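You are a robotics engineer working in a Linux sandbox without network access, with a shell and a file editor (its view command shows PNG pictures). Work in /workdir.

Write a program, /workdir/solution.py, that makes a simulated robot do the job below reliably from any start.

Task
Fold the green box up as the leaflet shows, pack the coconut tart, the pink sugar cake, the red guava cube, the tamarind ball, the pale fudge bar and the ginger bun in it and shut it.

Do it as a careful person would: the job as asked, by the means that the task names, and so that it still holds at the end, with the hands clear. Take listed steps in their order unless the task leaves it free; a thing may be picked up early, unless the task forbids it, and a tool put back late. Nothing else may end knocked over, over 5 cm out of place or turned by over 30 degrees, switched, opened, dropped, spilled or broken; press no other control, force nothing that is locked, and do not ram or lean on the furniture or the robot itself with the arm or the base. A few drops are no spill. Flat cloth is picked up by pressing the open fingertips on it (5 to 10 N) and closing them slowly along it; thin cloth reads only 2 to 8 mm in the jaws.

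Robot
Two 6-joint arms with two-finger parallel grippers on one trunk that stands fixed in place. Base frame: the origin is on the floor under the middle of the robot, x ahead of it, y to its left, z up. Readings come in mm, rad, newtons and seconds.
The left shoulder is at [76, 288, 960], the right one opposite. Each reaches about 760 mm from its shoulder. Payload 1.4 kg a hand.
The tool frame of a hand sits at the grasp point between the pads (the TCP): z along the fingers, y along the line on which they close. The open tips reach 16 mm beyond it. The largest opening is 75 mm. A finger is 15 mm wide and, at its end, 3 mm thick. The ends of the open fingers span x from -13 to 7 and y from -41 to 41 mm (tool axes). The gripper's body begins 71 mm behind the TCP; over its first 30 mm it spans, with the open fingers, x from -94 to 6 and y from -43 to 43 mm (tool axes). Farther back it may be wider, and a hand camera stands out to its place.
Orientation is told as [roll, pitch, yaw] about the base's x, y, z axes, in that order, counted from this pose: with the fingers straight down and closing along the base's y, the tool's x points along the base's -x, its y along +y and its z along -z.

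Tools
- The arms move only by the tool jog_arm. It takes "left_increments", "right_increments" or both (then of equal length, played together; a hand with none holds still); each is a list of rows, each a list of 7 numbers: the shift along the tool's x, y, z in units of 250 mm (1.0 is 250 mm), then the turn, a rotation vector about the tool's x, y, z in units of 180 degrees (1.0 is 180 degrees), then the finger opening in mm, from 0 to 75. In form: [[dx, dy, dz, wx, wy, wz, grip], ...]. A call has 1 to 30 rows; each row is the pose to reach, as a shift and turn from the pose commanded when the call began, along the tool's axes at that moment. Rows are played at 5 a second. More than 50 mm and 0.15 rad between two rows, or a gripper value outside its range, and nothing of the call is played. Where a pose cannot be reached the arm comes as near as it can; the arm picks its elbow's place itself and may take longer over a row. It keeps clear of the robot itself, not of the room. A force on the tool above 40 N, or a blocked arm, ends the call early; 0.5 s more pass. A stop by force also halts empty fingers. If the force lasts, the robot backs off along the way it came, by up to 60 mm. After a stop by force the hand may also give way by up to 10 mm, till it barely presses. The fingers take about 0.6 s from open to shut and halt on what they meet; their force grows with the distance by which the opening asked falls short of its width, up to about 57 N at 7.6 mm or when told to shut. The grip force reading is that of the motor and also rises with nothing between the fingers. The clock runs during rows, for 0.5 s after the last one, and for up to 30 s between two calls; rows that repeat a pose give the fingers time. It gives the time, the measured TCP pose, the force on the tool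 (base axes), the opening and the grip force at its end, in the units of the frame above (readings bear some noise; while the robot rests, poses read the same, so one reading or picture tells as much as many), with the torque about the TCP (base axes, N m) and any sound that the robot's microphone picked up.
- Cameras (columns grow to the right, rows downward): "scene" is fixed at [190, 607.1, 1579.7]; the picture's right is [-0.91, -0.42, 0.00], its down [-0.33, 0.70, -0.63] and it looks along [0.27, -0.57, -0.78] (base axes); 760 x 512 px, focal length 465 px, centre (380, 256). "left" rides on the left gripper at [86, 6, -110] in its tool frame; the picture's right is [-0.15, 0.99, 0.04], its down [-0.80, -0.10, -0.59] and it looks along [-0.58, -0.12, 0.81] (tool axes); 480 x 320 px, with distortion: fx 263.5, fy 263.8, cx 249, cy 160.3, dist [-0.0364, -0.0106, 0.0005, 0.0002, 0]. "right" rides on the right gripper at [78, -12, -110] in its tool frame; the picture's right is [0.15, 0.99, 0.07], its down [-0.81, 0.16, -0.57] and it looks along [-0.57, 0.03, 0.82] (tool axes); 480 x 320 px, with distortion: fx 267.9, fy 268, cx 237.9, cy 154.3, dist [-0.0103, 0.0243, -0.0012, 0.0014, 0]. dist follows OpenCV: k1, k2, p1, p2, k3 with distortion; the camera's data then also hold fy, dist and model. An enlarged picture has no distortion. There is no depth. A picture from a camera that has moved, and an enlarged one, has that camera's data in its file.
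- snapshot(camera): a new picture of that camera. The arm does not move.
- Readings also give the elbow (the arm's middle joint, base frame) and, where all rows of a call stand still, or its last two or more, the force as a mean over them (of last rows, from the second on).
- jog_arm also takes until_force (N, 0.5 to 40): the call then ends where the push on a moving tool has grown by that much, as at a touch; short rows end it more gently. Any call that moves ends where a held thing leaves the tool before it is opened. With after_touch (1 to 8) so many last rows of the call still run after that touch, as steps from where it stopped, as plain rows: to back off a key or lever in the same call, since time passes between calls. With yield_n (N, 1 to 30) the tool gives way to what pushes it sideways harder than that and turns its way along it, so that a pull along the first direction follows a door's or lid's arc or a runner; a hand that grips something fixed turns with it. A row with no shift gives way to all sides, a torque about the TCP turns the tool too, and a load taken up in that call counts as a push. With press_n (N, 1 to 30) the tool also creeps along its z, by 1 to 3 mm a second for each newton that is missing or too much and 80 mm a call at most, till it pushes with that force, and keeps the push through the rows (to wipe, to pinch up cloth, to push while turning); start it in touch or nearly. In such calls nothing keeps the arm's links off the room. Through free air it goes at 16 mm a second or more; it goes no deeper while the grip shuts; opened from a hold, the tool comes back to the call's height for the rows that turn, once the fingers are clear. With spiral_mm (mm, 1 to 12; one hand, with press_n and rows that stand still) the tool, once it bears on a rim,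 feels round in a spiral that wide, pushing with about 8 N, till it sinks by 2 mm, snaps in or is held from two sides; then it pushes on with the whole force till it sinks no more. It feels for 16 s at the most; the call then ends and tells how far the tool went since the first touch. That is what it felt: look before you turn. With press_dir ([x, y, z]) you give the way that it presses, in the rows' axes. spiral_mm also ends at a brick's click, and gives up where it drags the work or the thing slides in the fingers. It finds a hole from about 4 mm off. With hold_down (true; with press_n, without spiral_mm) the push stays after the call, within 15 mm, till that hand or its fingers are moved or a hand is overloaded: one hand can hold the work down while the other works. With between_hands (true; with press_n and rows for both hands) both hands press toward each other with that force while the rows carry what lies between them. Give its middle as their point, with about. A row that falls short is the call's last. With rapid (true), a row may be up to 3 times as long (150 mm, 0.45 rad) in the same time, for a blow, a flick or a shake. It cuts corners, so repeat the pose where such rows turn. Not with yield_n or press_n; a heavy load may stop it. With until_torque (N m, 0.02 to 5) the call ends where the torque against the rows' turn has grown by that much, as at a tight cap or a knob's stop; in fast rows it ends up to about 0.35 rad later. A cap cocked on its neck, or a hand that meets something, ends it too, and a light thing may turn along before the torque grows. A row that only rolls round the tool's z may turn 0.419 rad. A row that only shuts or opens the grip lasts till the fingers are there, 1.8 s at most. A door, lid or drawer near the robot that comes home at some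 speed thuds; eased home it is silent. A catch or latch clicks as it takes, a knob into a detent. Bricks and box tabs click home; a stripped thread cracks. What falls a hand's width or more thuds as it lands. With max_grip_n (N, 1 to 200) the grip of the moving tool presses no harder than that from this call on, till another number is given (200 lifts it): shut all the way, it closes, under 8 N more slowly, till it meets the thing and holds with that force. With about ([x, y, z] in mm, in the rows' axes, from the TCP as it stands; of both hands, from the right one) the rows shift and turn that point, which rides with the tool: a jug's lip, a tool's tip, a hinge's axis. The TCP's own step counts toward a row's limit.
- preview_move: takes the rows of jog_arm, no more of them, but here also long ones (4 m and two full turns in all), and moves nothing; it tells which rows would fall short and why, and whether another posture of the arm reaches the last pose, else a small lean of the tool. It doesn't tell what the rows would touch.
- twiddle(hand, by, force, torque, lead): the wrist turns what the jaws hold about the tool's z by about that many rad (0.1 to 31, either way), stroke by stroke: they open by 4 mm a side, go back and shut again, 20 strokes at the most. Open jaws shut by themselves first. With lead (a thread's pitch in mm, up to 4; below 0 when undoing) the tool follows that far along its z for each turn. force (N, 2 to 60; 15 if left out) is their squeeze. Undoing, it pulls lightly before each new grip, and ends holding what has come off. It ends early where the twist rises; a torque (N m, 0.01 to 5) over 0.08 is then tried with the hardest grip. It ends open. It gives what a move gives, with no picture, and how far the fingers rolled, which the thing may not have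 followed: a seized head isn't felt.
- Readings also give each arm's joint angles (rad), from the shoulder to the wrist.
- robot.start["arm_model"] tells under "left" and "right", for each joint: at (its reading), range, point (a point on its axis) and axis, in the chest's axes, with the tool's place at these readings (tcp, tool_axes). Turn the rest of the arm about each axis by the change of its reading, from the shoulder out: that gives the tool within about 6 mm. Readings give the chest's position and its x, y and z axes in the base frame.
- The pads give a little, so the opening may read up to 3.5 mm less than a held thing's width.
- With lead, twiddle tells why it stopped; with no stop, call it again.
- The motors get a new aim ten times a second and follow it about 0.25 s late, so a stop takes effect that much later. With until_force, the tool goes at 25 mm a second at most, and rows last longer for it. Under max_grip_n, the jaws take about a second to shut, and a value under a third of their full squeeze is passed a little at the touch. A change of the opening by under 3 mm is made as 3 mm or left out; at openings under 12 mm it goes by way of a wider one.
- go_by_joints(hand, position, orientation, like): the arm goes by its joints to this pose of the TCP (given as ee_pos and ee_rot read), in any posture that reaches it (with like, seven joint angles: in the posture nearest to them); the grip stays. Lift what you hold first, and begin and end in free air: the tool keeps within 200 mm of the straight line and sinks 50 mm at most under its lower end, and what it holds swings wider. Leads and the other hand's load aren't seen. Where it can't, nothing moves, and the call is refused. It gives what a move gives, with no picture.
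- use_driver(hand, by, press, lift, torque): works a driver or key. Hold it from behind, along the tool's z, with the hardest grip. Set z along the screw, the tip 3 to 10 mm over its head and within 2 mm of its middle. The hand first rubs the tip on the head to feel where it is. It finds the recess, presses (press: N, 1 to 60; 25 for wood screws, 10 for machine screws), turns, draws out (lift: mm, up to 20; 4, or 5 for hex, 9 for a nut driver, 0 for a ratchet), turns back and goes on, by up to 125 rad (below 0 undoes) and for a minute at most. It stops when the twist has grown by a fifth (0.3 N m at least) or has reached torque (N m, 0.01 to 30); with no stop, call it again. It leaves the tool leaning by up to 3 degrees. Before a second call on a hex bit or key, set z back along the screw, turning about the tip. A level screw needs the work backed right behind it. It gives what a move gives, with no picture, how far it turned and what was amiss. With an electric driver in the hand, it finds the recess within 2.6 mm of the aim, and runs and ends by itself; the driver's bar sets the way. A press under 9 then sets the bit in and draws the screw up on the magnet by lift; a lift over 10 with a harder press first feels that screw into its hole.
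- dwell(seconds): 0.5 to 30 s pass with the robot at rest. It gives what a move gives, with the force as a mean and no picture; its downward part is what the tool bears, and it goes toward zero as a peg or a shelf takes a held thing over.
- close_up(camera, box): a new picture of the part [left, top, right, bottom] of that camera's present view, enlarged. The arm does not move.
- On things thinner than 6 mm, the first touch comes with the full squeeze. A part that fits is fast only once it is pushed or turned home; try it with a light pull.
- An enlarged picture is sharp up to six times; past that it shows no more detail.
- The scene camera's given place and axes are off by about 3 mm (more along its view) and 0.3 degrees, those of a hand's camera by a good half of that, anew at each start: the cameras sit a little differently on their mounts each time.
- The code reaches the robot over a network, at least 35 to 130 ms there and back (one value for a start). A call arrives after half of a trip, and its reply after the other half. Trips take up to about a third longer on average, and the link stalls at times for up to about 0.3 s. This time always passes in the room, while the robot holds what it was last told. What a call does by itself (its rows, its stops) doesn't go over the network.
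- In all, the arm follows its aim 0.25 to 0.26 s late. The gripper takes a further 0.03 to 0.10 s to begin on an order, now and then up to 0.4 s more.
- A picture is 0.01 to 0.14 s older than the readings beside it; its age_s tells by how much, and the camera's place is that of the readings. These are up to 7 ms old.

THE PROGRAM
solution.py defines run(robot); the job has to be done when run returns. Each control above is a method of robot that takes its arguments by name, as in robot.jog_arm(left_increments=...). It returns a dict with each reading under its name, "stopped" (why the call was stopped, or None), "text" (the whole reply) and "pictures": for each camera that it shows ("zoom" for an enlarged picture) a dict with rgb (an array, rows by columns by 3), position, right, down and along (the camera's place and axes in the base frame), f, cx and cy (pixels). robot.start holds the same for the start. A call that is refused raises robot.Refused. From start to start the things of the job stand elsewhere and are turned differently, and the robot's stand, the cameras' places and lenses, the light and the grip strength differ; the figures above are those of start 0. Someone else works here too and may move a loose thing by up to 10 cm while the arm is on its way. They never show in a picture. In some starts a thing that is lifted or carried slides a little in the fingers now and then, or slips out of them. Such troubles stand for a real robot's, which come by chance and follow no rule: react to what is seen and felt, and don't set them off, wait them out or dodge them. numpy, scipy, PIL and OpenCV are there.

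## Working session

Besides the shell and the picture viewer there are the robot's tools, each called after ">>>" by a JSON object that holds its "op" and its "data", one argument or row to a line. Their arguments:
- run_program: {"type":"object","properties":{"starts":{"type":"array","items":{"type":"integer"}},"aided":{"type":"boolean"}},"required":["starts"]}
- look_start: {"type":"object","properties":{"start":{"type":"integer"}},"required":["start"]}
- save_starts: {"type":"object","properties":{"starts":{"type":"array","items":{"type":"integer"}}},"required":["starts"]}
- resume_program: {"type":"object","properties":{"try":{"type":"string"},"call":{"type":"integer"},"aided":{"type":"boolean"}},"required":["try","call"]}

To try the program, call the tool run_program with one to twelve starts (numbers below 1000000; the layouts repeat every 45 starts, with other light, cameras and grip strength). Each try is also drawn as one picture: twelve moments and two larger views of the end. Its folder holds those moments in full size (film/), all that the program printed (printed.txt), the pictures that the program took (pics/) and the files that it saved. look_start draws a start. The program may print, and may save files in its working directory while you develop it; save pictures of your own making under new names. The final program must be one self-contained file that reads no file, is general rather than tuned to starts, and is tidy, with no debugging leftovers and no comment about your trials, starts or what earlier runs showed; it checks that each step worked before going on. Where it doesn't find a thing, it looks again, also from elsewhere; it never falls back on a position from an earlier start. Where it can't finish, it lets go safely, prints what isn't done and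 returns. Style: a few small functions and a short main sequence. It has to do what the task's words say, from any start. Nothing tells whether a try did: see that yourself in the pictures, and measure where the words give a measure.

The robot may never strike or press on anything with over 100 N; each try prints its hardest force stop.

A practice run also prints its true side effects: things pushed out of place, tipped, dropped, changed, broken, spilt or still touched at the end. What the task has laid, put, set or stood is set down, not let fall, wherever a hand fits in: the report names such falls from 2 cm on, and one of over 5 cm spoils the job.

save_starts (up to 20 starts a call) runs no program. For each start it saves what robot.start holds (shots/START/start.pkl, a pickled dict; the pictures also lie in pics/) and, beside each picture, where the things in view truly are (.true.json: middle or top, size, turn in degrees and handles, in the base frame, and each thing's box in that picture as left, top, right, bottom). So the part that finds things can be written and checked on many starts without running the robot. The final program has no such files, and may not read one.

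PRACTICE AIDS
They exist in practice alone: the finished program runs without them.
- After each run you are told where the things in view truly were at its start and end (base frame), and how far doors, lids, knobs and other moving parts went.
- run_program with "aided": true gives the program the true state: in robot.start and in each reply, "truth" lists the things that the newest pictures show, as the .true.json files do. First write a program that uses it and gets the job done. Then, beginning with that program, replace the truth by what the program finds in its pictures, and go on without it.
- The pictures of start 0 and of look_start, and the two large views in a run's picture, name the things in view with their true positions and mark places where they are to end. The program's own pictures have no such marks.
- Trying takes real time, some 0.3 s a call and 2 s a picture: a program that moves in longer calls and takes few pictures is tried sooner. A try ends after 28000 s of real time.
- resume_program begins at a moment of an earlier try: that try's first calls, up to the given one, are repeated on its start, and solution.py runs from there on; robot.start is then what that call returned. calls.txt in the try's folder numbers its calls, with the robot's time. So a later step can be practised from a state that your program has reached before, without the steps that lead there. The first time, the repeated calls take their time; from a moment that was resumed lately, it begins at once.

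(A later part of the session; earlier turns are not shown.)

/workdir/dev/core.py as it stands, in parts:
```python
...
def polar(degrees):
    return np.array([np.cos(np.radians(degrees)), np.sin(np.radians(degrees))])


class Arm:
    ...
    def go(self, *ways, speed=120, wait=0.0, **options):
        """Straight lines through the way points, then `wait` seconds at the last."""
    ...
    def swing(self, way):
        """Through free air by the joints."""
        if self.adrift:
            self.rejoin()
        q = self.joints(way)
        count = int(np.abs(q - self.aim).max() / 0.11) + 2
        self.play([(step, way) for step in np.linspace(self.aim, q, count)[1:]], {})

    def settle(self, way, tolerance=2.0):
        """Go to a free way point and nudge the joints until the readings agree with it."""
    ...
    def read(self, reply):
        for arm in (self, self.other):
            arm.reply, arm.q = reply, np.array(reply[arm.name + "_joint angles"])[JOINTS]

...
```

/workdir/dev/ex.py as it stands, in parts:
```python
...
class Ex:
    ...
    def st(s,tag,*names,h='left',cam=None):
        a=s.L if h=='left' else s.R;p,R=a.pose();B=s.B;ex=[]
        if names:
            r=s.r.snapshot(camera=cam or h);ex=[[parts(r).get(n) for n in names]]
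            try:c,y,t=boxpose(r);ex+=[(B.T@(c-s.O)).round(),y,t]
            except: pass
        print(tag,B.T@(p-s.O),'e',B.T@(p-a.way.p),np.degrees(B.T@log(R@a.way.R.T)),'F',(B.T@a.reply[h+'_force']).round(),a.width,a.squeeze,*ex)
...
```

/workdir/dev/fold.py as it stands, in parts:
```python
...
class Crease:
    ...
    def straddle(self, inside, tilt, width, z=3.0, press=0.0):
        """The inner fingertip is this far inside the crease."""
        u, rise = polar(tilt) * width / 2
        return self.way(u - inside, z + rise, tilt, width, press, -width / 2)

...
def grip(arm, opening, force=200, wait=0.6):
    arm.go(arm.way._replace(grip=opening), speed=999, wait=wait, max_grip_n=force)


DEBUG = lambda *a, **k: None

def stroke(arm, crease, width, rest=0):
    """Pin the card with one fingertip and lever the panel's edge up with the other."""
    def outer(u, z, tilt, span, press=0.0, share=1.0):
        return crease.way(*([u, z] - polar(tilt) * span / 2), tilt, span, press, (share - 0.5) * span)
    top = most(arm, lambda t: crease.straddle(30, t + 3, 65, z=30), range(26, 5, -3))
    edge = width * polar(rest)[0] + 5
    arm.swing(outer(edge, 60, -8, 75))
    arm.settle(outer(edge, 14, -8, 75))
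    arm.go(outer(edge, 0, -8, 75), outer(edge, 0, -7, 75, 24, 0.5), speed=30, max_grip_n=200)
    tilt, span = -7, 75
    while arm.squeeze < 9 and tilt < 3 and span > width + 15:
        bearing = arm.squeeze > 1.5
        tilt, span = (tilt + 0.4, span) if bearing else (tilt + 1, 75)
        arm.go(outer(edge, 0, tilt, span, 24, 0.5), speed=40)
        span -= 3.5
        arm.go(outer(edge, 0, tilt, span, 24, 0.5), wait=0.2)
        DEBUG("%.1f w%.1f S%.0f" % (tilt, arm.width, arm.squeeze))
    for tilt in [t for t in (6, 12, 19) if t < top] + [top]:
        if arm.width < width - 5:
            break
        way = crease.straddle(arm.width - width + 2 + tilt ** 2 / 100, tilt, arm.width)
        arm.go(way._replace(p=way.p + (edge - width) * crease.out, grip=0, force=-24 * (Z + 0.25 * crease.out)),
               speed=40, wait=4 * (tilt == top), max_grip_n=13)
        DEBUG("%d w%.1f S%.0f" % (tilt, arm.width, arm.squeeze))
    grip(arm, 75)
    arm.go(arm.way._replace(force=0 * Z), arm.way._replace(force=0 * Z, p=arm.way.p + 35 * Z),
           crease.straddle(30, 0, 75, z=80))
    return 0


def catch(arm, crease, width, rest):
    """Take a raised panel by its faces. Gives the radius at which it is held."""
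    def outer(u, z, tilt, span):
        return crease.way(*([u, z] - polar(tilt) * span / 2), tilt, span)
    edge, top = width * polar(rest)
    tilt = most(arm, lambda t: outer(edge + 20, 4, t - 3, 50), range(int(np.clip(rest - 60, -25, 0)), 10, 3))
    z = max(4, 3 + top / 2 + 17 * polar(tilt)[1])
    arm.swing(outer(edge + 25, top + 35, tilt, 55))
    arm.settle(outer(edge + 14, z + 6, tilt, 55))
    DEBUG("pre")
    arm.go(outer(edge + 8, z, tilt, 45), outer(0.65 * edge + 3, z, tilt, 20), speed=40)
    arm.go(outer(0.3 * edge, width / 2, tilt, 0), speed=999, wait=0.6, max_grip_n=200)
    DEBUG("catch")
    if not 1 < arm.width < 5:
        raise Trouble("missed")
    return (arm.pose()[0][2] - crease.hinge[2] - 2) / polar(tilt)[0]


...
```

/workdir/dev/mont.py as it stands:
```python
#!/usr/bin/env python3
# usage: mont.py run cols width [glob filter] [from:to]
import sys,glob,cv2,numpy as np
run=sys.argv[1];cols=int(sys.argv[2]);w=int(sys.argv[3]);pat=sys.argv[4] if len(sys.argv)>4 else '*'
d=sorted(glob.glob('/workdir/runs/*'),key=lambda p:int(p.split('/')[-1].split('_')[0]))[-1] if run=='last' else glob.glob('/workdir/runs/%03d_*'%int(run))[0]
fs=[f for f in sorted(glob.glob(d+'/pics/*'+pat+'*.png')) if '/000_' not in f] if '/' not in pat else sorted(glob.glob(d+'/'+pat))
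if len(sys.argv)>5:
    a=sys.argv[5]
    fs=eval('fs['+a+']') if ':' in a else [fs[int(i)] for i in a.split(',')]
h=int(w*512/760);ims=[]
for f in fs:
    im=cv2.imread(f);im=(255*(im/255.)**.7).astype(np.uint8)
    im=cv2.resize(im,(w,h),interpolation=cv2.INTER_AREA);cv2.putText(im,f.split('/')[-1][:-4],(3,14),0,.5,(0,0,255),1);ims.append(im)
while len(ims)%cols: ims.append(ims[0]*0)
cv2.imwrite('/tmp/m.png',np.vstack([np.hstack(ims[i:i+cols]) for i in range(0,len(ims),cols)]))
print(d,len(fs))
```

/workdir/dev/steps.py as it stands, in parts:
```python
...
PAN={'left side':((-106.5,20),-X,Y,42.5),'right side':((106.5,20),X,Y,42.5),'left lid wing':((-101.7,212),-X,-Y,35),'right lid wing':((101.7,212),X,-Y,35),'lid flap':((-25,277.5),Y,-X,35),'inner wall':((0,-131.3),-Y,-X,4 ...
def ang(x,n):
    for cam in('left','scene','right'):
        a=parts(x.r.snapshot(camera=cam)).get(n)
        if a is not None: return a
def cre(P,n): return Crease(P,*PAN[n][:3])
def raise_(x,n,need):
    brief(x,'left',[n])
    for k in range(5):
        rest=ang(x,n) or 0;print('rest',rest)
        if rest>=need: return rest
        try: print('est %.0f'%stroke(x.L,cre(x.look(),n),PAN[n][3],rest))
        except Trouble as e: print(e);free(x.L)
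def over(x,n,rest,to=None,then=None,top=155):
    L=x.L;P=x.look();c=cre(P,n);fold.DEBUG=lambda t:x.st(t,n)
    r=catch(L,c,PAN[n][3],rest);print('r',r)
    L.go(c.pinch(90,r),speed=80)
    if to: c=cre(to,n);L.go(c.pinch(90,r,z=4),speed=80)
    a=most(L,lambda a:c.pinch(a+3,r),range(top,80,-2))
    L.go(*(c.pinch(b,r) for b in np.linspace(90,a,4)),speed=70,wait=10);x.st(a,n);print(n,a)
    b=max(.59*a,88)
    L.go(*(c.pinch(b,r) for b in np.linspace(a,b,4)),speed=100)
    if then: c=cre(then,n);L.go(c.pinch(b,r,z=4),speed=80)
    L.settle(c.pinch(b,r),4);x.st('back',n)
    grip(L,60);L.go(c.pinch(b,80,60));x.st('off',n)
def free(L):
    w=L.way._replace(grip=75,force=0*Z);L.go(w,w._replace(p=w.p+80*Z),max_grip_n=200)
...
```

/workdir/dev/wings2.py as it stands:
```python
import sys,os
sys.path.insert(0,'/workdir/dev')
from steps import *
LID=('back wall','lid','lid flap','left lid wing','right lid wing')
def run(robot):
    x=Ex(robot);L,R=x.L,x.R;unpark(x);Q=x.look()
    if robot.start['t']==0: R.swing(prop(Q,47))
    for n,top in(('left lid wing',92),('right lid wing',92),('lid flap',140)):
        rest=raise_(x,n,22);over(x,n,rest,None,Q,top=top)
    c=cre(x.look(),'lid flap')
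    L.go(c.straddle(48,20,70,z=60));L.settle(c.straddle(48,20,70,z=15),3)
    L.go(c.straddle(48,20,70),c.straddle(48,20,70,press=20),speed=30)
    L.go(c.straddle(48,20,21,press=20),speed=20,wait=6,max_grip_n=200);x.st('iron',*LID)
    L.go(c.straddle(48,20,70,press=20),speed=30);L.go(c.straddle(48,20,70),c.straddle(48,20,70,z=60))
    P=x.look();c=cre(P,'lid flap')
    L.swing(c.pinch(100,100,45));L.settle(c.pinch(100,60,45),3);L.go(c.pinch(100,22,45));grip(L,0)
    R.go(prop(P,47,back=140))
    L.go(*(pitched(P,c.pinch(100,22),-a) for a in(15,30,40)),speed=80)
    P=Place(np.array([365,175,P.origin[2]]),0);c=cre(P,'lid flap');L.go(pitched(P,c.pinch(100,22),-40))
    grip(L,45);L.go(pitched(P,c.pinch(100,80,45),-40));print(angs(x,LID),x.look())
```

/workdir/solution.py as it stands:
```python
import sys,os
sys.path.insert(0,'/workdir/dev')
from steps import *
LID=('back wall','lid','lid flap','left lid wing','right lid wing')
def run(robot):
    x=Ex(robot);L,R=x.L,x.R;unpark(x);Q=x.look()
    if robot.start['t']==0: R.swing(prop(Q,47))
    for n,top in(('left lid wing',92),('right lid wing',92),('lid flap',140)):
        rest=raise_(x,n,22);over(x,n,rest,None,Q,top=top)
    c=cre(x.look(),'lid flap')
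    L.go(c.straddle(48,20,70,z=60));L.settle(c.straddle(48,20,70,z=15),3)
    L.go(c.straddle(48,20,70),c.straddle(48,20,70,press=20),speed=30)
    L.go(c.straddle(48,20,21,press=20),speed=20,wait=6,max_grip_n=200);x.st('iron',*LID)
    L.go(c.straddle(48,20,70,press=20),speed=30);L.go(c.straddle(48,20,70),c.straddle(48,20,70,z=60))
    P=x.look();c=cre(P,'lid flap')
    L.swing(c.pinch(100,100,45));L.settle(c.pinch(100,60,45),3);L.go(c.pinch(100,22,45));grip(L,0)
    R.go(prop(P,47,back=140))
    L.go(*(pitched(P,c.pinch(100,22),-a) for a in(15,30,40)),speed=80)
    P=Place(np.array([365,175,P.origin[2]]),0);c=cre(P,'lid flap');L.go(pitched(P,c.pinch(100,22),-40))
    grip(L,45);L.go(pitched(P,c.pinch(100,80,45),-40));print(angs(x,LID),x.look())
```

View /tmp/leaf.png

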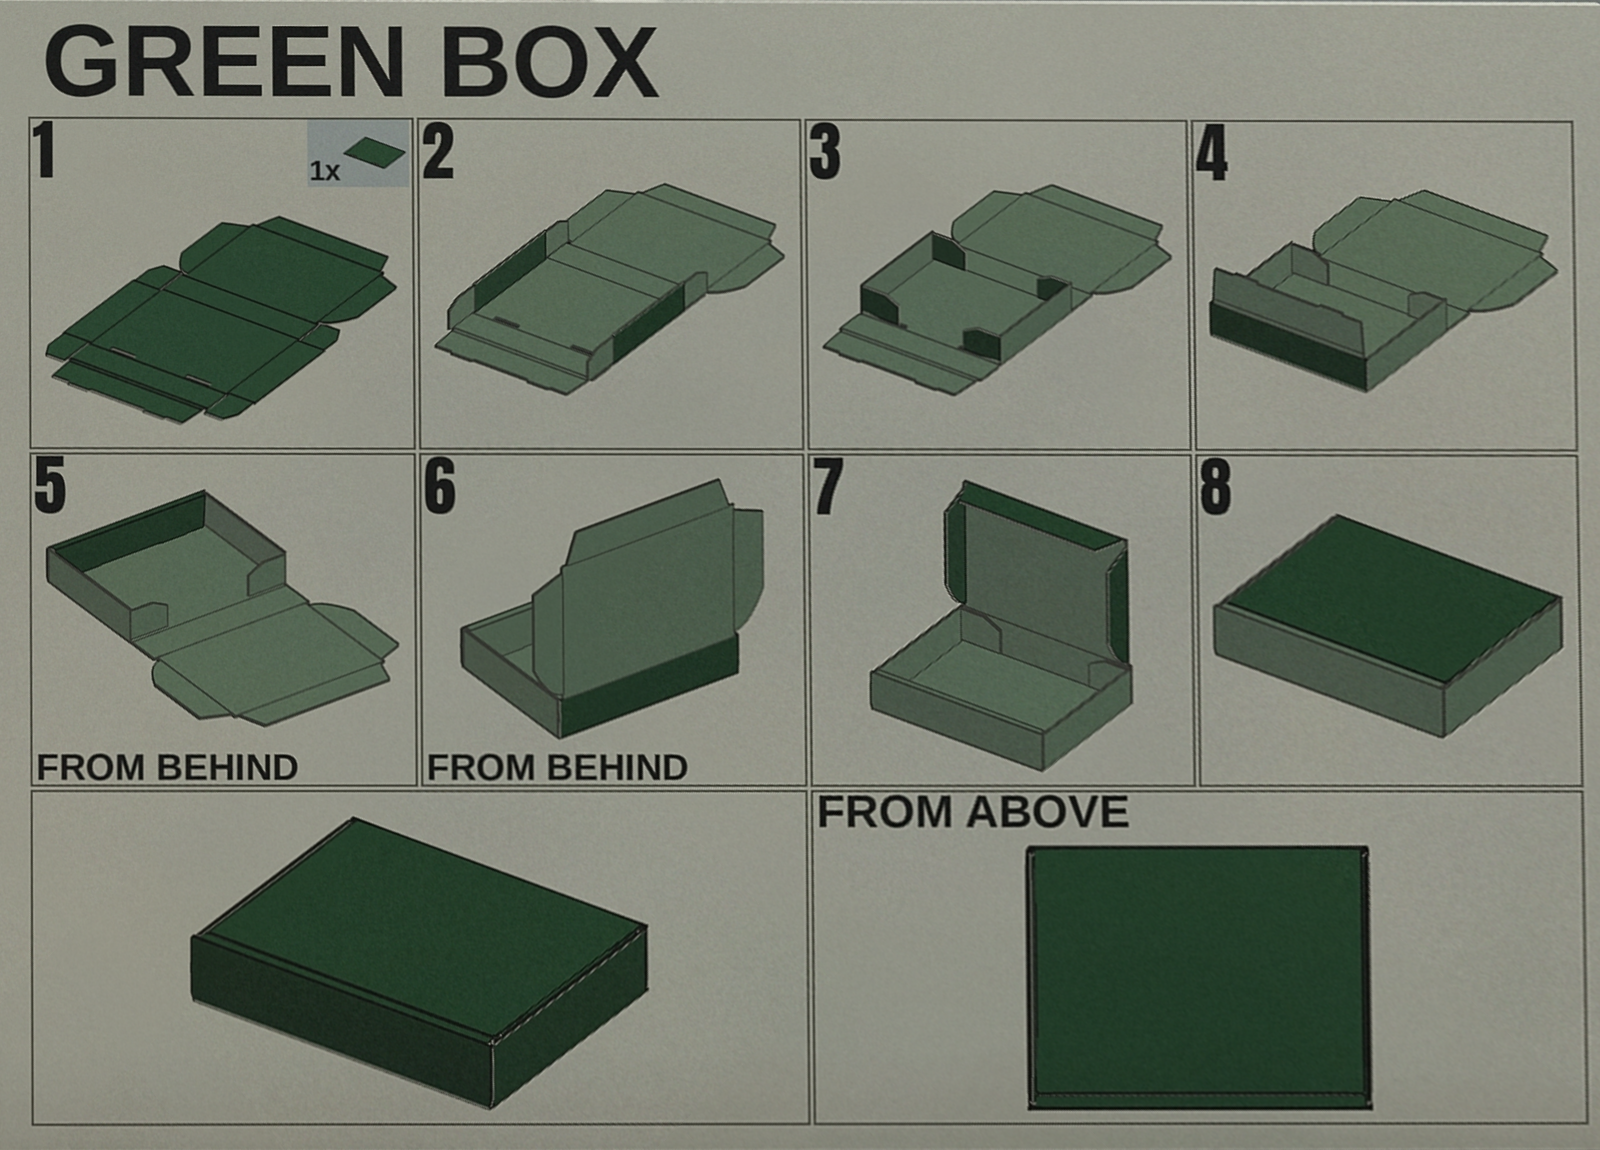

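```bash
cd /workdir/runs && for r in 066 067 068 074 075 076 078 079; do echo "== $r"; grep -v '^$' ${r}_start0/printed.txt | cut -c1-90 | head -32; done
```

```text
== 066
STATE OFF 1.9
rest 0
shut w63.8 S13 e -5 -1 -4 | 0.6
8 w47.3 S0 e 1 -1 -5 | 1.6
14 w15.4 S0 e 20 0 -8 | 1.6
est 11
rest 1.6
shut w66.7 S12 e -5 0 -4 | 1.6
8 w64.9 S11 e -6 0 -3 | 25.3
14 w48.2 S0 e -1 1 -5 | 13.0
20 w31.0 S0 e 11 0 -7 | 13.0
28 w0.0 S7 e 24 2 -10 | 13.0
est 19
rest 13.0
shut w64.9 S9 e -6 -3 -3 | 12.9
8 w60.7 S8 e -6 -3 -3 | 36.3
14 w55.4 S7 e -5 -3 -3 | 46.9
20 w40.7 S0 e -7 -2 -4 | 36.2
28 w30.6 S8 e -4 -2 -4 | 33.4
36 w0.0 S26 e 7 1 -10 | 19.9
left hand out of reach, approached as far as the arm can: row 1 (row 1: the arm can't take
rest 19.4
shut w66.2 S10 e -6 -3 -5 | 19.4
8 w62.0 S9 e -5 -2 -4 | 43.6
14 w50.2 S5 e -4 -1 -4 | 50.8
20 w38.7 S2 e -3 -1 -5 | 49.6
28 w30.6 S13 e -2 -1 -4 | 50.1
36 w29.9 S10 e -2 -2 -1 | 58.9
est 30
rest 30.8
pre [-120.7  211.9   21.7] e [ 0.2 -0.1 -0.7] [-0.1  0.1 -0.2] F [-0.  2.  3.] 55.0 0.1 [3
catch [-104.4  214.2   22.8] e [6.4 2.2 5.3] [ 0.1 -1.9 -0.1] F [-0.  1. -4.] 2.0 56.6 [61
== 067
STATE OFF 323.2
up [-128.9  219.1  175.1] e [-103.9   15.7   19.3] [ -3.  -39.    2.1] F [-4.  4. -3.] 0.0
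Traceback (most recent call last):
  File "solution.py", line 11, in run
    grip(L,45);L.go(pitched(P,c.pinch(89,80,45),-45));print(angs(x,LID));P=x.look()
               ~~~~^^^^^^^^^^^^^^^^^^^^^^^^^^^^^^^^^^
  File "/workdir/dev/core.py", line 110, in go
    self.play(path + path[-1:] * int(5 * wait), options)
    ~~~~~~~~~^^^^^^^^^^^^^^^^^^^^^^^^^^^^^^^^^^^^^^^^^^^
  File "/workdir/dev/ex.py", line 11, in play
    try: _play(s,*a)
         ~~~~~^^^^^^
  File "/workdir/dev/core.py", line 163, in play
    raise Trouble(reply["stopped"] or [l for l in reply["text"].split("\n") if "out of rea
core.Trouble: left hand out of reach, approached as far as the arm can: row 1 (row 1: the 
== 068
STATE OFF 323.2
[-2.2  0.8  1.8  1.   1.  -0.6] [-31.8 556.7 765.9] [38.5, None, None, None, None, 89.4, 8
rest 0.1
shut w70.0 S11 e -3 -1 -5 | 0.1
8 w68.9 S14 e -2 -4 -7 | 18.0
14 w67.5 S6 e -2 -4 -7 | 29.3
20 w64.7 S10 e -2 -5 -6 | 43.2
24 w50.6 S5 e 1 -3 -7 | 42.9
est 39
rest 24.8
pre [-24.3 299.3  22.2] e [0.7 1.  0.5] [-0.   0.1 -0.1] F [-0. -0.  3.] 55.0 0.0 [24.8] [
catch [-25.8 280.2  22.3] e [-0.8 -6.9  4.8] [-2.4 -0.   0.6] F [ 5.  6. -1.] 2.2 56.6 [61
r 22.440715896221256
152 [-20.8 255.3  13.4] e [ 4.2 -2.4  0.8] [-1.1  0.  -0.5] F [-1.  2.  2.] 2.0 57.1 [150.
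lid flap 152
back [-23.7 284.5  25.6] e [ 1.3 -1.   1.2] [ 0.  -0.  -0.1] F [-7. -3.  2.] 2.0 57.0 [89.
off [-18.8 285.1  82. ] e [ 6.2 -0.6 -0. ] [ 0.6 -1.2 -0.3] F [-1.  0. -2.] 45.3 0.0 [89.1
up [-23.4 200.7 151.2] e [ 1.6 -2.7 -4.6] [-1.8  0.4 -0.7] F [-7.  2. -1.] 2.0 52.6 [None,
[35.5, 0.1, 88.8, 84.0, 90.0, 89.4, 89.9]
hold [-21.9 -80.   32.9] e [-1.9 -2.2  4.9] [ 0.6 -0.4  0.1] F [-5. -7.  1.] 16.1 0.0 [Non
(45, 0) [  3.5 201.  121.7] e [ 3.5 -2.5  3.8] [-0.5 -1.  -0.4] F [ 6.  6. -1.] 0.0 43.9 [
(60, 3) [  3.  158.3 151.9] e [ 3.  -5.2  3.1] [-0.8 -0.8 -0.3] F [ 5.  5. -0.] 0.0 44.0 [
(75, 4) [  0.5 113.1 169.1] e [ 0.5 -7.5  3.7] [-1.1 -0.2 -0.9] F [6. 4. 0.] 0.0 43.8 [36.
(88, 6) [ -2.7  71.3 172.9] e [-2.7 -7.   2.9] [-1.8 -0.2 -1.1] F [6. 3. 0.] 0.0 43.9 [36.
(88, 18) [ -3.6  46.4 166.4] e [-3.6 -6.   0.1] [-1.5  0.6 -1. ] F [ 7.  2. -0.] 0.0 43.5 
(88, 28) [ -3.3  26.8 160.2] e [-3.3 -5.   1.1] [-1.2  0.3 -0.8] F [ 8.  3. -0.] 0.0 44.1 
(88, 40) [ -5.7   4.3 143.5] e [-5.7 -4.9 -2.4] [-0.9  1.3 -0.9] F [1. 1. 3.] 0.0 44.2 [36
(88, 50) [ -7.  -10.6 126.9] e [-7.  -3.4 -4.7] [-0.3  1.5 -0.8] F [0. 2. 3.] 0.0 44.0 [36
(86, 62) [ -6.1 -21.3 108.1] e [-6.1 -1.9 -6.4] [ 0.   1.5 -0.6] F [0. 2. 3.] 0.0 43.8 [36
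(84, 74) [ -8.7 -27.9  89. ] e [-8.7  0.4 -6.3] [ 0.5  1.7 -0.2] F [-1.  2.  3.] 0.0 43.7 
(84, 84) [ -8.2 -31.7  67.2] e [-8.2  3.7 -7.5] [ 0.9  1.7 -0.1] F [0. 0. 3.] 0.0 43.6 [36
(86, 90) [ -7.2 -36.2  49.7] e [-7.2  3.7 -7.9] [1.4 1.4 0.1] F [-0.  2.  3.] 0.0 44.1 [36
== 074
STATE OFF 2.1
on [ -8.8 -34.5  71.3] e [-8.8  4.4 -3.9] [ 1.4  2.3 -0. ] F [0. 2. 9.] 0.0 44.2 [90.6, 75
-78 [  1.9 -80.9  58.3] e [ 1.9 -2.9  3.3] [ 0.2 -0.2 -0. ] F [-5. -4.  3.] 0.0 41.0 [90.6
-72 [  1.2 -75.4  59.5] e [ 1.2 -3.4  4.5] [-0.  -0.7 -0. ] F [-5. -4.  2.] 0.0 40.5 [90.6
-66 [  1.  -71.6  59.9] e [ 1.  -5.6  4.9] [ 0.1 -0.5 -0.1] F [-5. -5.  2.] 0.0 41.1 [90.6
in [ -2.3 -31.8  70.6] e [-2.3 10.4  4. ] [0.6 0.9 0.5] F [-5.  8. 18.] 0.0 43.9 [90.6, 75
2 [ 18.7 -53.6  70.9] e [18.7 -8.1 21.9] [-2.6 -4.   0.3] F [-2.  4. 14.] 0.0 43.8 [90.5, 
6 [ 18.2 -53.3  70. ] e [18.2 -7.8 21. ] [-2.5 -3.9  0.2] F [-2.  4. 20.] 0.0 43.9 [90.5, 
14 [ 13.9 -51.4  62.6] e [13.9 -5.9 13.6] [-2.1 -3.   0.2] F [-4.  3. 27.] 0.0 44.2 [90.3,
0 [ 19.9 -55.   72.5] e [19.9 -9.5 23.5] [-3.1 -4.5  0.1] F [-2.  3.  4.] 0.0 43.9 [90.4, 
5 [ 19.  -54.   71.2] e [19.  -8.5 17.2] [-2.8 -4.3  0.1] F [-1.  2.  8.] 0.0 43.2 [90.4, 
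10 [ 19.  -54.   71.2] e [19.  -8.5 12.2] [-2.8 -4.3  0.1] F [-0.  1.  6.] 0.0 43.5 [90.4,
20 [  4.9 -46.   73.6] e [ 4.9 -0.5  4.6] [-0.5 -1.2  0.3] F [ 1.  0. -4.] 0.0 43.8 [90.0,
[66.4, 54.7, 88.6, 84.2]
== 075
STATE OFF 2.1
on [ -7.3 -31.8  77.9] e [-7.3  3.9 -5.8] [1.5 1.5 0. ] F [ 6. -2. -0.] 0.0 44.0 [90.6, 73
-70 [ -0.1 -74.2  61.5] e [-0.1 -4.2  1.5] [-0.1 -0.3  0.1] F [-5. -4.  2.] 0.0 40.8 [90.6
-62 [  3.  -69.1  63.1] e [ 3.  -7.1  3.1] [-0.1 -0.5 -0.2] F [-6. -5.  2.] 0.0 40.3 [90.6
-55 [  0.9 -61.8  62.5] e [ 0.9 -6.8  2.5] [-0.4 -0.5 -0.4] F [-6. -6.  3.] 0.0 41.0 [90.3
in [ -4.1 -37.5  60.3] e [-4.1  4.7 -6.3] [0.9 1.  0. ] F [-0.  1.  4.] 0.0 43.8 [90.6, 82
2 [ -4.2 -39.8  43. ] e [-4.2  5.7 -6. ] [1.3 1.2 0.5] F [2. 2. 4.] 0.0 44.1 [90.6, 90.9, 
6 [ -5.3 -38.8  39.6] e [-5.3  6.7 -9.4] [1.5 1.2 0.4] F [1. 1. 8.] 0.0 43.2 [90.6, 91.9, 
14 [ -5.8 -39.   38.7] e [ -5.8   6.5 -10.3] [1.6 1.2 0.3] F [-2.  1. 18.] 0.0 43.7 [90.6,
0 [ -0.3 -45.   47.5] e [-0.3  0.5 -1.5] [ 0.2 -0.1 -0.1] F [ 0.  1. -4.] 0.0 43.6 [89.3, 
5 [  1.2 -46.2  53.5] e [ 1.2 -0.7 -0.5] [-0.1 -0.3 -0.2] F [-0.  0. -4.] 0.0 43.9 [87.5, 
10 [  1.4 -45.9  59.4] e [ 1.4 -0.4  0.4] [-0.  -0.4 -0.1] F [ 1.  1. -4.] 0.0 44.0 [86.6,
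20 [  1.8 -45.7  69.3] e [ 1.8 -0.2  0.3] [-0.1 -0.3  0. ] F [-1.  0. -3.] 0.0 43.7 [86.1,
[50.9, 54.9, 89.7, 84.3]
== 076
STATE OFF 1.9
rest 0
shut w64.7 S9 e -6 -1 -4 | 0.5
8 w44.0 S0 e 3 -1 -5 | 0.1
14 w27.9 S0 e 18 -1 -6 | 0.1
est 11
rest 0.1
shut w68.2 S9 e -4 0 -4 | 0.1
8 w31.5 S0 e 10 1 -7 | 0.1
14 w16.1 S0 e 32 1 -6 | 0.1
est 7
rest 0.1
shut w67.1 S9 e -6 -2 -4 | 0.1
8 w65.3 S8 e -6 -2 -3 | 22.9
14 w39.2 S0 e 4 -2 -7 | 5.3
20 w22.4 S0 e 21 -1 -7 | 5.3
est 16
rest 5.3
shut w65.8 S10 e -6 0 -4 | 5.5
8 w64.2 S13 e -6 0 -3 | 23.2
14 w24.6 S0 e 8 0 -8 | 12.4
est 15
rest 12.4
shut w64.5 S13 e -4 -2 -3 | 12.4
8 w60.3 S8 e -4 -2 -3 | 35.6
14 w48.4 S1 e -4 -1 -3 | 37.4
20 w31.9 S14 e -2 0 -5 | 30.7
24 w31.9 S14 e 5 0 -2 | 33.1
est 22
AttributeError: 'NoneType' object has no attribute 'radians'
The above exception was the direct cause of the following exception:
Traceback (most recent call last):
== 078
STATE OFF 1.9
land w74.6 S0 e -4 -2 -2 r 0 1 0 F 0 2 7 | 0.5
press w74.4 S0 e -5 -1 -3 r 0 2 1 F -6 -1 22 | 0.5
shut w65.1 S13 e -2 -1 -3 r 0 2 1 F -4 -1 21 | 0.5
-2 w65.1 S12 e -5 -1 -4 r -1 1 1 F -7 0 21 | 2.5
0 w64.9 S12 e -4 -1 -3 r 0 1 1 F -7 0 19 | 6.3
2 w64.9 S11 e -4 -1 -4 r -1 1 1 F -7 0 20 | 9.9
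4 w64.7 S9 e -4 -1 -4 r -1 2 1 F -7 -1 20 | 14.2
6 w59.2 S0 e -1 -1 -4 r -1 1 1 F -6 0 20 | 0.1
8 w42.7 S0 e 9 0 -5 r 0 -1 2 F -3 0 17 | 0.1
== 079
STATE OFF 1.9
-3  0.3  0  0  13  |  65.6/6  3.5  12.9 63.6/11  12.9 63.6/12  12.9 63.6/12  12.9 63.6/12 
-7  0  0  0  13  |  63.4/0  0.1  0.1 24.6/0
-7  0  6  6  13  |  62.9/0  0.2  0.1 25.1/0
-7  0  6  -6  13  |  63.1/0  0.2  0.2 16.3/0
-7  0  -6  6  13  |  63.6/0  0.2  0.2 24.4/0
-7  0  -6  -6  13  |  63.4/0  0.2  0.1 27.7/0
-7  0  0  0  8  |  63.4/0  0.2  0.1 25.3/0
-7  0  0  0  20  |  63.4/0  0.2  0.1 25.3/0
-10  0  0  0  13  |  63.6/0  0.1  0.1 0.0/14
```

```bash
cd /workdir && python3 - <<'E'
import re
s=open('dev/fold.py').read()
a=s.index('def stroke');b=s.index('def catch')
s=s[:a]+'''def stroke(arm, crease, width, rest, dip=-3, top=9):
    """Pin the card with one fingertip and lever the panel's edge up with the other. Gives its new rest angle."""
    inside = 69 - width * polar(rest)[0]
    land = crease.straddle(inside, -6, 75, z=7, press=4)
    arm.settle(crease.straddle(inside, -6, 75, z=22))
    arm.go(land._replace(force=0 * Z), land._replace(lever=-land.lever),
           crease.straddle(inside, dip, 75, press=24)._replace(lever=0.3 * land.lever), speed=30)
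    grip(arm, 0, 13, 1.0)
    DEBUG("shut w%.1f S%.0f" % (arm.width, arm.squeeze))
    span = arm.width
    way = crease.straddle(min(inside, inside + span - 67), top, span)
    arm.go(way._replace(grip=0, force=-24 * (Z + 0.25 * crease.out)), speed=40, wait=4)
    DEBUG("top w%.1f S%.0f" % (arm.width, arm.squeeze))
    held = arm.width > width + 3
    grip(arm, 75)
    arm.go(arm.way._replace(force=0 * Z), crease.straddle(inside, 0, 75, z=45))
    angle = rest + np.degrees(span * polar(top + 2)[1] / width)
    return min(0.58 * angle, angle - 14) if held else rest


'''+s[b:]
open('dev/fold.py','w').write(s)
s=open('dev/steps.py').read()
a=s.index('def raise_');b=s.index('def over')
s=s[:a]+'''def raise_(x,n,need):
    fold.DEBUG=lambda t:print(t,ang(x,n),end=' | ');x.L.swing(cre(x.look(),n).straddle(30,-6,75,z=70))
    for k in range(10):
        rest=ang(x,n) or 0;print('rest',rest)
        if rest>=need: return rest
        try: print('est %.0f'%stroke(x.L,cre(x.look(),n),PAN[n][3],rest),end=' ')
        except Trouble as e: print(e);free(x.L)
'''+s[b:]
s=s.replace("fold.DEBUG=lambda t:x.st(t,n)","fold.DEBUG=lambda t:None").replace("x.st(a,n);print(n,a)","print(n,a,ang(x,n))").replace(";x.st('back',n)","").replace("x.st('off',n)\ndef free","print('off',ang(x,n))\ndef free")
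open('dev/steps.py','w').write(s)
E
cp dev/wings2.py solution.py; python3 dev/dry.py 392 167 0
```

```text
rest 40
r 16.49475401813122
left lid wing 92 40
off 40
rest 40
r 15.629711361362732
right lid wing 92 40
off 40
rest 40
r 16.47223147248548
lid flap 140 40
off 40
[None, None, None, None, None] Place(origin=array([392. , 167. , 736.3]), yaw=0.0)
{'w': (308, 'over:22', [-18.0, 152.0, 13.0], [-1.0, 0.0, -0.0], 168), 'z': (33, 'over:22', [-18.0, 152.0, 13.0], [-1.0, 0.0, -0.0], 168), 'b': (174, 'over:22', [-94.0, 99.0, 19.0], [-0.0, -1.0, -0.0], 240)}
```

>>> {"op": "resume_program", "data": {
  "try": "065_start0",
  "call": 602,
  "aided": true
}}

```text
start 0: the program crashed; ended at 837 s after 45 calls; force stops 0; side effects: sweet box is still touched; picture: runs/082_start0/film.png
truly, at the start (base frame, mm): green box middle [428.0, 93.0, 738.0], turned 19.0 degrees; coconut tart middle [664.0, -187.0, 751.0], turned -24.0 degrees; green box inside top [427.0, 95.0, 739.0], turned 19.0 degrees; pink sugar cake middle [620.0, -255.0, 752.0], turned -53.0 degrees; red guava cube middle [514.0, -202.0, 752.0], turned 165.0 degrees; tamarind ball middle [566.0, -325.0, 753.0], turned 88.0 degrees; pale fudge bar middle [590.0, -146.0, 750.0], turned -166.0 degrees; ginger bun middle [499.0, -278.0, 752.0], turned 173.0 degrees; green box left side middle [307.0, 51.0, 738.0], turned to 0.0 degrees (shut 90.0, open 0.0); green box left back ear middle [273.0, 149.0, 738.0], turned to 0.0 degrees (shut 90.0, open 0.0); green box left front ear middle [341.0, -48.0, 738.0], turned to 0.0 degrees (shut 90.0, open 0.0); green box back wall middle [394.0, 191.0, 738.0], turned to -0.0 degrees (shut 90.0, open 0.0); green box front wall middle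 [462.0, -4.0, 738.0], turned to -0.0 degrees (shut 90.0, open 0.0); green box wall top middle [470.0, -28.0, 738.0], turned to -0.0 degrees (shut 90.0, open 0.0); green box left lid wing middle [249.0, 248.0, 738.0], turned to 0.0 degrees (shut 90.0, open 0.0); green box inner wall middle [478.0, -51.0, 738.0], turned to 0.0 degrees (shut 90.0, open 0.0)
truly, at the end (base frame, mm): green box middle [370.0, 199.0, 792.0], turned 1.0 degrees; coconut tart middle [664.0, -187.0, 751.0], turned -24.0 degrees; green box inside top [370.0, 201.0, 792.0], turned 1.0 degrees; pink sugar cake middle [620.0, -255.0, 752.0], turned -53.0 degrees; red guava cube middle [514.0, -202.0, 752.0], turned 165.0 degrees; tamarind ball middle [566.0, -325.0, 753.0], turned 88.0 degrees; pale fudge bar middle [590.0, -146.0, 750.0], turned -166.0 degrees; ginger bun middle [499.0, -278.0, 752.0], turned 173.0 degrees; green box left lid wing middle [249.0, 380.0, 740.0], turned to 6.0 degrees (shut 90.0, open 0.0); green box inner wall middle [371.0, 158.0, 859.0], turned to 97.9 degrees (shut 90.0, open 0.0); green box front wall middle [371.0, 152.0, 863.0], turned to 89.4 degrees (shut 90.0, open 0.0); green box wall top middle [371.0, 169.0, 877.0], turned to 81.0 degrees (shut 90.0, open 0.0); green box left side middle [263.0, 211.0, 808.0], turned to 89.5 degrees (shut 90.0, open 0.0); green box left back ear middle [287.0, 271.0, 756.0], turned to 87.5 degrees (shut 90.0, open 0.0); green box lid middle [367.0, 379.0, 738.0], turned to -0.0 degrees (shut 90.0, open 0.0); green box right side middle [477.0, 215.0, 808.0], turned to 90.0 degrees (shut 90.0, open 0.0)
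truly, parts that move: green box left side turns from 90 (shut) to 0 (open) degrees: 0 at the start, 0 to 89.5 on the way, 89.5 at the end; green box left back ear turns from 90 (shut) to 0 (open) degrees: 0 at the start, 0 to 87.6 on the way, 87.5 at the end; green box left front ear turns from 90 (shut) to 0 (open) degrees: 0 at the start, 0 to 89.5 on the way, 89.5 at the end; green box back wall turns from 90 (shut) to 0 (open) degrees: -0 at the start, -0 to 44.5 on the way, 44.3 at the end; green box front wall turns from 90 (shut) to 0 (open) degrees: -0 at the start, -0 to 89.4 on the way, 89.4 at the end; green box wall top turns from 90 (shut) to 0 (open) degrees: -0 at the start, -0 to 81 on the way, 81 at the end; green box left lid wing turns from 90 (shut) to 0 (open) degrees: 0 at the start, 0 to 6 on the way, 6 at the end; green box inner wall turns from 90 (shut) to 0 (open) degrees: 0 at the start, 0 to 97.9 on the way, 97.9 at the end
 far as the arm can: row 5 (row 5: the arm would meet the robot's body; short by 5.0 mm and 0.0 rad)
Traceback (most recent call last):
  File "/workdir/dev/steps.py", line 14, in raise_
    try: print('est %.0f'%stroke(x.L,cre(x.look(),n),PAN[n][3],rest),end=' ')
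                          ~~~~~~^^^^^^^^^^^^^^^^^^^^^^^^^^^^^^^^^^^^
  File "/workdir/dev/fold.py", line 60, in stroke
    arm.settle(crease.straddle(inside, -6, 75, z=22))
    ~~~~~~~~~~^^^^^^^^^^^^^^^^^^^^^^^^^^^^^^^^^^^^^^^
  File "/workdir/dev/core.py", line 123, in settle
    self.go(way, speed=70, wait=0.4)
    ~~~~~~~^^^^^^^^^^^^^^^^^^^^^^^^^
  File "/workdir/dev/core.py", line 110, in go
    self.play(path + path[-1:] * int(5 * wait), options)
    ~~~~~~~~~^^^^^^^^^^^^^^^^^^^^^^^^^^^^^^^^^^^^^^^^^^^
  File "/workdir/dev/ex.py", line 11, in play
    try: _play(s,*a)
         ~~~~~^^^^^^
  File "/workdir/dev/core.py", line 163, in play
    raise Trouble(reply["stopped"] or [l for l in reply["text"].split("\n") if "out of reach" in l][0])
core.Trouble: left hand out of reach, approached as far as the arm can: row 5 (row 5: the arm would meet the robot's body; short by 5.0 mm and 0.0 rad)

During handling of the above exception, another exception occurred:

Traceback (most recent call last):
  File "solution.py", line 9, in run
    rest=raise_(x,n,22);over(x,n,rest,None,Q,top=top)
  File "/workdir/dev/steps.py", line 15, in raise_
    except Trouble as e: print(e);free(x.L)
                                  ~~~~^^^^^
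  File "/workdir/dev/steps.py", line 29, in free
    w=L.way._replace(grip=75,force=0*Z);L.go(w,w._replace(p=w.p+80*Z),max_grip_n=200)
                                        ~~~~^^^^^^^^^^^^^^^^^^^^^^^^^^^^^^^^^^^^^^^^^
  File "/workdir/dev/core.py", line 110, in go
    self.play(path + path[-1:] * int(5 * wait), options)
    ~~~~~~~~~^^^^^^^^^^^^^^^^^^^^^^^^^^^^^^^^^^^^^^^^^^^
  File "/workdir/dev/ex.py", line 11, in play
    try: _play(s,*a)
         ~~~~~^^^^^^
  File "/workdir/dev/core.py", line 163, in play
    raise Trouble(reply["stopped"] or [l for l in reply["text"].split("\n") if "out of reach" in l][0])
core.Trouble: left hand out of reach, approached as far as the arm can: row 1 (row 1: the arm would meet the robot's body; short by 7.0 mm and 0.017 rad)
```

```bash
cd /workdir && head -8 runs/082_start0/printed.txt | cut -c1-200; python3 dev/mont.py last 3 500 'film/*' -3:; sed -n 1,40p dev/r3.py
```

```text
STATE OFF 1.9
rest 0.5
shut w64.9 S10 0.5 | top w0.0 S25 0.1 | est 0 rest 0.1
shut w65.6 S13 0.1 | top w0.0 S15 2.9 | est 0 rest 2.9
shut w66.7 S12 3.8 | top w0.0 S1 6.0 | est 3 rest 6.0
left hand out of reach, approached as far as the arm can: row 9 (row 9: the arm would meet the robot's body; short by 3.0 mm and 0.017 rad)
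rest 6.0
left hand out of reach, approached as far as the arm can: row 5 (row 5: the arm would meet the robot's body; short by 5.0 mm and 0.0 rad)
/workdir/runs/082_start0 3
from r2 import *
import json
for z in(750,800,850):
  for psi in(0,30,60,90,115):
    out=[]
    for t in(0,10,20,30,35,40,45):
        Rr=turn(Y,-t)@turn(Z,psi)@DOWN
        out.append(max([r for r in range(300,780,5) if R.solve(Way(np.array([60+r,-300,z]),Rr,0)) is not None]))
    print(z,psi,out)
for i in range(20):
    T={t['name']:t for t in json.load(open(f'/workdir/shots/{i}/pics/000_scene.true.json'))['things']}
    S=[t for n,t in T.items() if any(k in n for k in('tart','cake','cube','ball','bar','bun')) and 'goal' not in n]
    print(i,sorted(int(np.hypot(t['centre'][0]-60,t['centre'][1]+300)) for t in S),T.get('baking tray',{}).get('centre'),T.get('baking tray',{}).get('yaw'),T.get('leaflet',{}).get('centre'))
print(S[0],T.get('green box inside'),[t for n,t in T.items() if 'goal' in n][:1])
```

View /tmp/m.png

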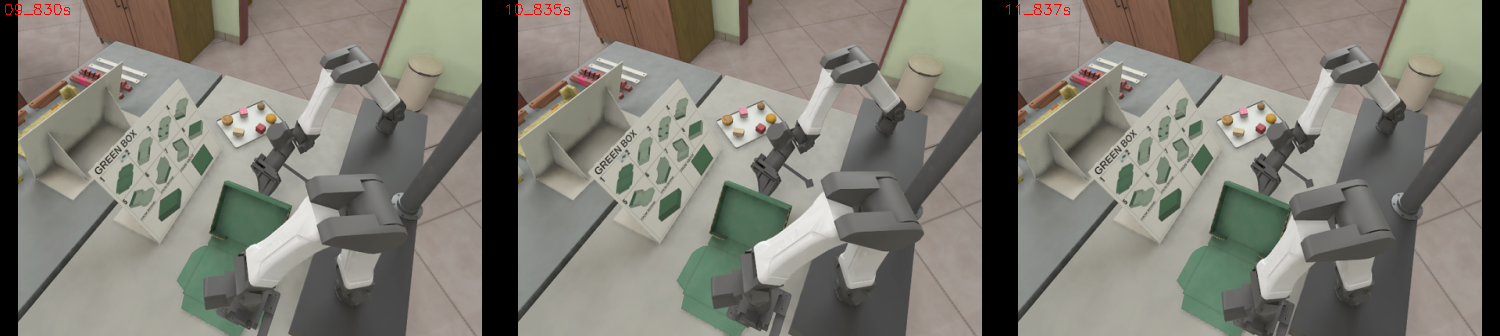

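```bash
cd /workdir/runs && for r in 036 037 038 039 040 041 042; do echo "== $r"; grep -v '^$' ${r}_start0/printed.txt | cut -c1-170 | head -12; done
```

```text
== 036
shut [-124.1   29.9   -4.7] e [-6.1  9.9 -6.3] [ 1.7  1.1 -0.1] F [ 0. -1. 29.] 64.5 16.3
35 [-121.9   28.4   12.3] e [ 1.8  8.4 -2. ] [ 3.7 -0.7 -1.4] F [ 2. -4. 22.] 37.6 14.0 [45.8] [3. 0. 2.] 18.0 0
35 [-122.4   29.2   12.5] e [ 1.3  9.2 -1.9] [ 3.4 -0.1 -1.6] F [-0. -3. 22.] 37.6 22.9 [46.3] [2. 0. 2.] 18.0 0
free [-112.7   18.8   56.4] e [-1.4 -1.2 -5.1] [ 1.2  0.1 -0.3] F [-1. -0. -3.] 74.6 0.1 [22.5] [2. 0. 2.] 18.0 0
pre [-149.2   15.4   34.9] e [ 0.3 -4.6  4.9] [-1.2 -0.   0. ] F [-1. -5. -3.] 39.6 0.0 [22.5] [0. 0. 2.] 18.0 0
== 037
== 038
pre [-134.7   20.5   21.1] e [-0.9  0.5 -1.5] [0.3 0.9 0. ] F [ 2. -6. -3.] 49.5 0.1
catch [-100.5   21.8   25.7] e [ 9.4  1.8 16.4] [ 2.4 -3.8  0.3] F [-5.  2. 12.] 2.2 56.4 [59.0] [22. -7.  2.] 17.0 0
up [-87.6  22.3  29.5] e [18.9  2.3 15.5] [ 2.5 -4.6 -0.7] F [-2.  3.  9.] 2.0 56.6 [84.3] [22. -7.  2.] 17.0 0
carried [-36.8 241.8  30.1] e [24.7 -7.4 16.1] [ 0.8 -4.  -0.3] F [ 1. -6.  9.] 2.0 57.4 [86.0] [ 57. 179.   3.] -1.0 1
Traceback (most recent call last):
  File "solution.py", line 18, in run
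    L.go(c.pinch(62,8),speed=60);grip(L,30);L.go(c.pinch(62,70,30));x.st('off',n)
    ~~~~^^^^^^^^^^^^^^^^^^^^^^^^
== 039
back [-118.4   26.4   29.8] e [-3.   6.4  3.4] [2.1 1.9 0.4] F [ 3. -0. -1.] 2.0 57.1 [71.4] [-1. -3.  3.] -2.0 1
off [-92.6  15.3  81.4] e [26.1 -4.7 10.5] [-0.1 -3.9  0.1] F [-1. -2. -2.] 40.0 0.2 [48.8] [ 5. -4.  2.] -1.0 0
[423.  276.  736.3] -1.0
landed [-113.8   18.4    4.4] e [-7.9 -1.6 -1.9] [-0.3  2.8 -0.2] F [-0. -1. 18.] 73.5 0.1 [48.8] [0. 0. 2.] -1.0 0
90 [-106.6   18.1   14.9] e [-22.1  -1.9  -0.1] [ 0.4  6.8 -0. ] F [-2. -0. 17.] 65.1 0.1 [52.3] [0. 0. 2.] -1.0 0
110 [-102.2   17.3   13.8] e [-24.8  -2.7  -0.4] [-0.1  7.5 -0.1] F [-2. -1. 16.] 50.2 0.0 [47.6] [-1. -0.  2.] -1.0 0
130 [-99.2  17.   11.5] e [-25.4  -3.   -0.7] [-0.2  8.3 -0.3] F [-5.  0. 15.] 41.6 0.1 [47.6] [-2. -1.  2.] -2.0 0
150 [-98.4  17.2   7.6] e [-27.3  -2.8  -1.4] [-0.8  7.7 -0.3] F [ 5. -1. 12.] 34.5 0.0 [47.6] [-3. -1.  2.] -2.0 0
170 [-99.2  16.1   3.5] e [-29.5  -3.9  -1.5] [-1.   7.6  0. ] F [ 3. -2. 17.] 31.2 0.1 [47.6] [-3. -1.  2.] -2.0 0
held [-98.2  15.9   3.7] e [-28.6  -4.1  -1.4] [-1.   7.1  0.3] F [ 3. -0. 16.] 31.2 0.1 [47.6] [-3. -1.  2.] -2.0 0
off [-97.6  20.5  70.4] e [1.4 0.5 0.4] [ 0.4  1.4 -0. ] F [ 4.  1. -1.] 75.0 0.1 [41.1] [8. 2. 2.] -1.0 0
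later [-97.6  20.5  70.4] e [1.4 0.5 0.4] [ 0.4  1.4 -0. ] F [ 4.  1. -1.] 75.0 0.1 [41.1] [8. 2. 2.] -1.0 0
== 040
pre [-127.3   20.5   26.6] e [-0.7  0.5  0.2] [0.3 1.6 0.1] F [ 4. -2. -2.] 55.0 0.0 [41.1] [0. 0. 2.] -1.0 0
catch [-109.    20.6   25.6] e [7.1 0.6 4.4] [ 0.6  0.2 -0.1] F [-0. -1. -4.] 2.6 12.7 [70.5] [ 6. -1.  2.] -1.0 0
r 24.99913799505915
139 [-142.    19.    19.1] e [ 7.  -0.4  0.7] [ 0.5 -0.2 -0.3] F [-4. -1.  4.] 2.9 13.1 [136.3] [-51.   0.   2.] 0.0 0
back [-171.4   20.1   29.6] e [-0.1  1.1  2.8] [0.5 1.4 0.1] F [ 5.  1. -2.] 2.6 12.1 [82.9] [-62.   1.   4.] 0.0 1
off [-166.2   15.    85.9] e [12.8 -3.8  4.7] [-0.2 -0.7 -0.1] F [-1.  2. -3.] 45.1 0.1 [80.9] [-62.   1.   2.] 0.0 0
Place(origin=array([369. , 280. , 736.3]), yaw=0.0)
rest 0
shut [124.6  18.7  -6.9] e [ 6.7 -1.3 -6.9] [-0.4 -0.4 -0.3] F [-1. -1. 27.] 47.7 12.3 [0.6] [3. 0. 2.] 0.0 0
14 [123.   16.5   1.9] e [ 0.6 -3.5 -6.9] [-1.2  0.4 -0.6] F [ 2. -1. 26.] 46.9 14.8 [20.9] [3. 0. 2.] 0.0 0
14 [122.6  16.9   1.6] e [ 0.2 -3.1 -7.2] [-1.1  0.4 -0.5] F [ 2. -0. 25.] 46.6 14.7 [20.9] [3. 0. 2.] 0.0 0
rest 6.7
== 041
STATE OFF 11.6
up [123.9  20.1  81.4] e [-0.2  2.4 -7.2] [0.6 1.2 0.1] F [ 0. -0. -4.] 75.0 0.0
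rejoined [122.7  19.3  89.7] e [-1.4  1.6  1.2] [ 0.7  0.9 -0. ] F [ 3.  0. -2.] 75.0 0.1
234.8 238.0
settled [126.3  17.1  81.7] e [ 2.2 -0.7  3.2] [-0.1 -0.5 -0.1] F [-7.  1.  1.] 75.0 0.0
rest 11.9
shut [113.6  17.3  -5.5] e [-4.3 -2.7 -7.2] [-0.6  0.8 -0.2] F [ 1. -1. 27.] 67.5 15.4 [11.9] [ 1. -1.  2.] -1.0 0
14 [111.   14.3   4.1] e [-1.2 -5.7 -7.1] [-1.7 -0.7 -0.6] F [ 1.  2. 23.] 57.2 6.7 [37.8] [-1. -0.  2.] -1.0 0
Traceback (most recent call last):
== 042
rest 11.9
shut [114.5  17.6  -4.5] e [-3.5 -2.4 -6.2] [-0.6  0.7 -0.2] F [-2. -0. 26.] 68.2 13.1 [11.9] [1. 0. 2.] -2.0 0
14 [108.5  16.2   4.4] e [-3.4 -3.8 -6.9] [-1.   0.5 -0.5] F [ 1.  0. 25.] 64.5 9.5 [40.0] [1. 0. 2.] -2.0 0
stopped in row 4 (left hand): the force on the tool passed its limit at 40 N (the readings are from after the stop); the commanded pose is now the measured one
rest 12.9
shut [112.6  17.   -5.2] e [-5.4 -3.  -6.9] [-0.7  0.8 -0.2] F [-0. -1. 27.] 69.3 10.7 [12.9] [2. 0. 2.] -4.0 0
14 [108.1  14.8   4.9] e [-3.3 -5.2 -6.5] [-1.2 -0.1 -0.4] F [ 2.  1. 23.] 62.9 4.1 [40.8] [1. 0. 2.] -4.0 0
55 [102.3  18.3   3.1] e [-16.5  -1.7 -16.1] [-0.2  2.8 -0.4] F [ 1. -1.  5.] 0.0 33.5 [30.4] [-2.  2.  2.] -5.0 0
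rest 30.4
shut [115.1  16.9  -4.3] e [-2.9 -3.1 -6. ] [-0.8  0.5  0.1] F [-1. -1. 26.] 71.3 11.6 [22.3] [ 6. -1.  2.] -4.0 0
stopped in row 4 (left hand): the force on the tool passed its limit at 40 N (the readings are from after the stop); the commanded pose is now the measured one
rest 30.5
```

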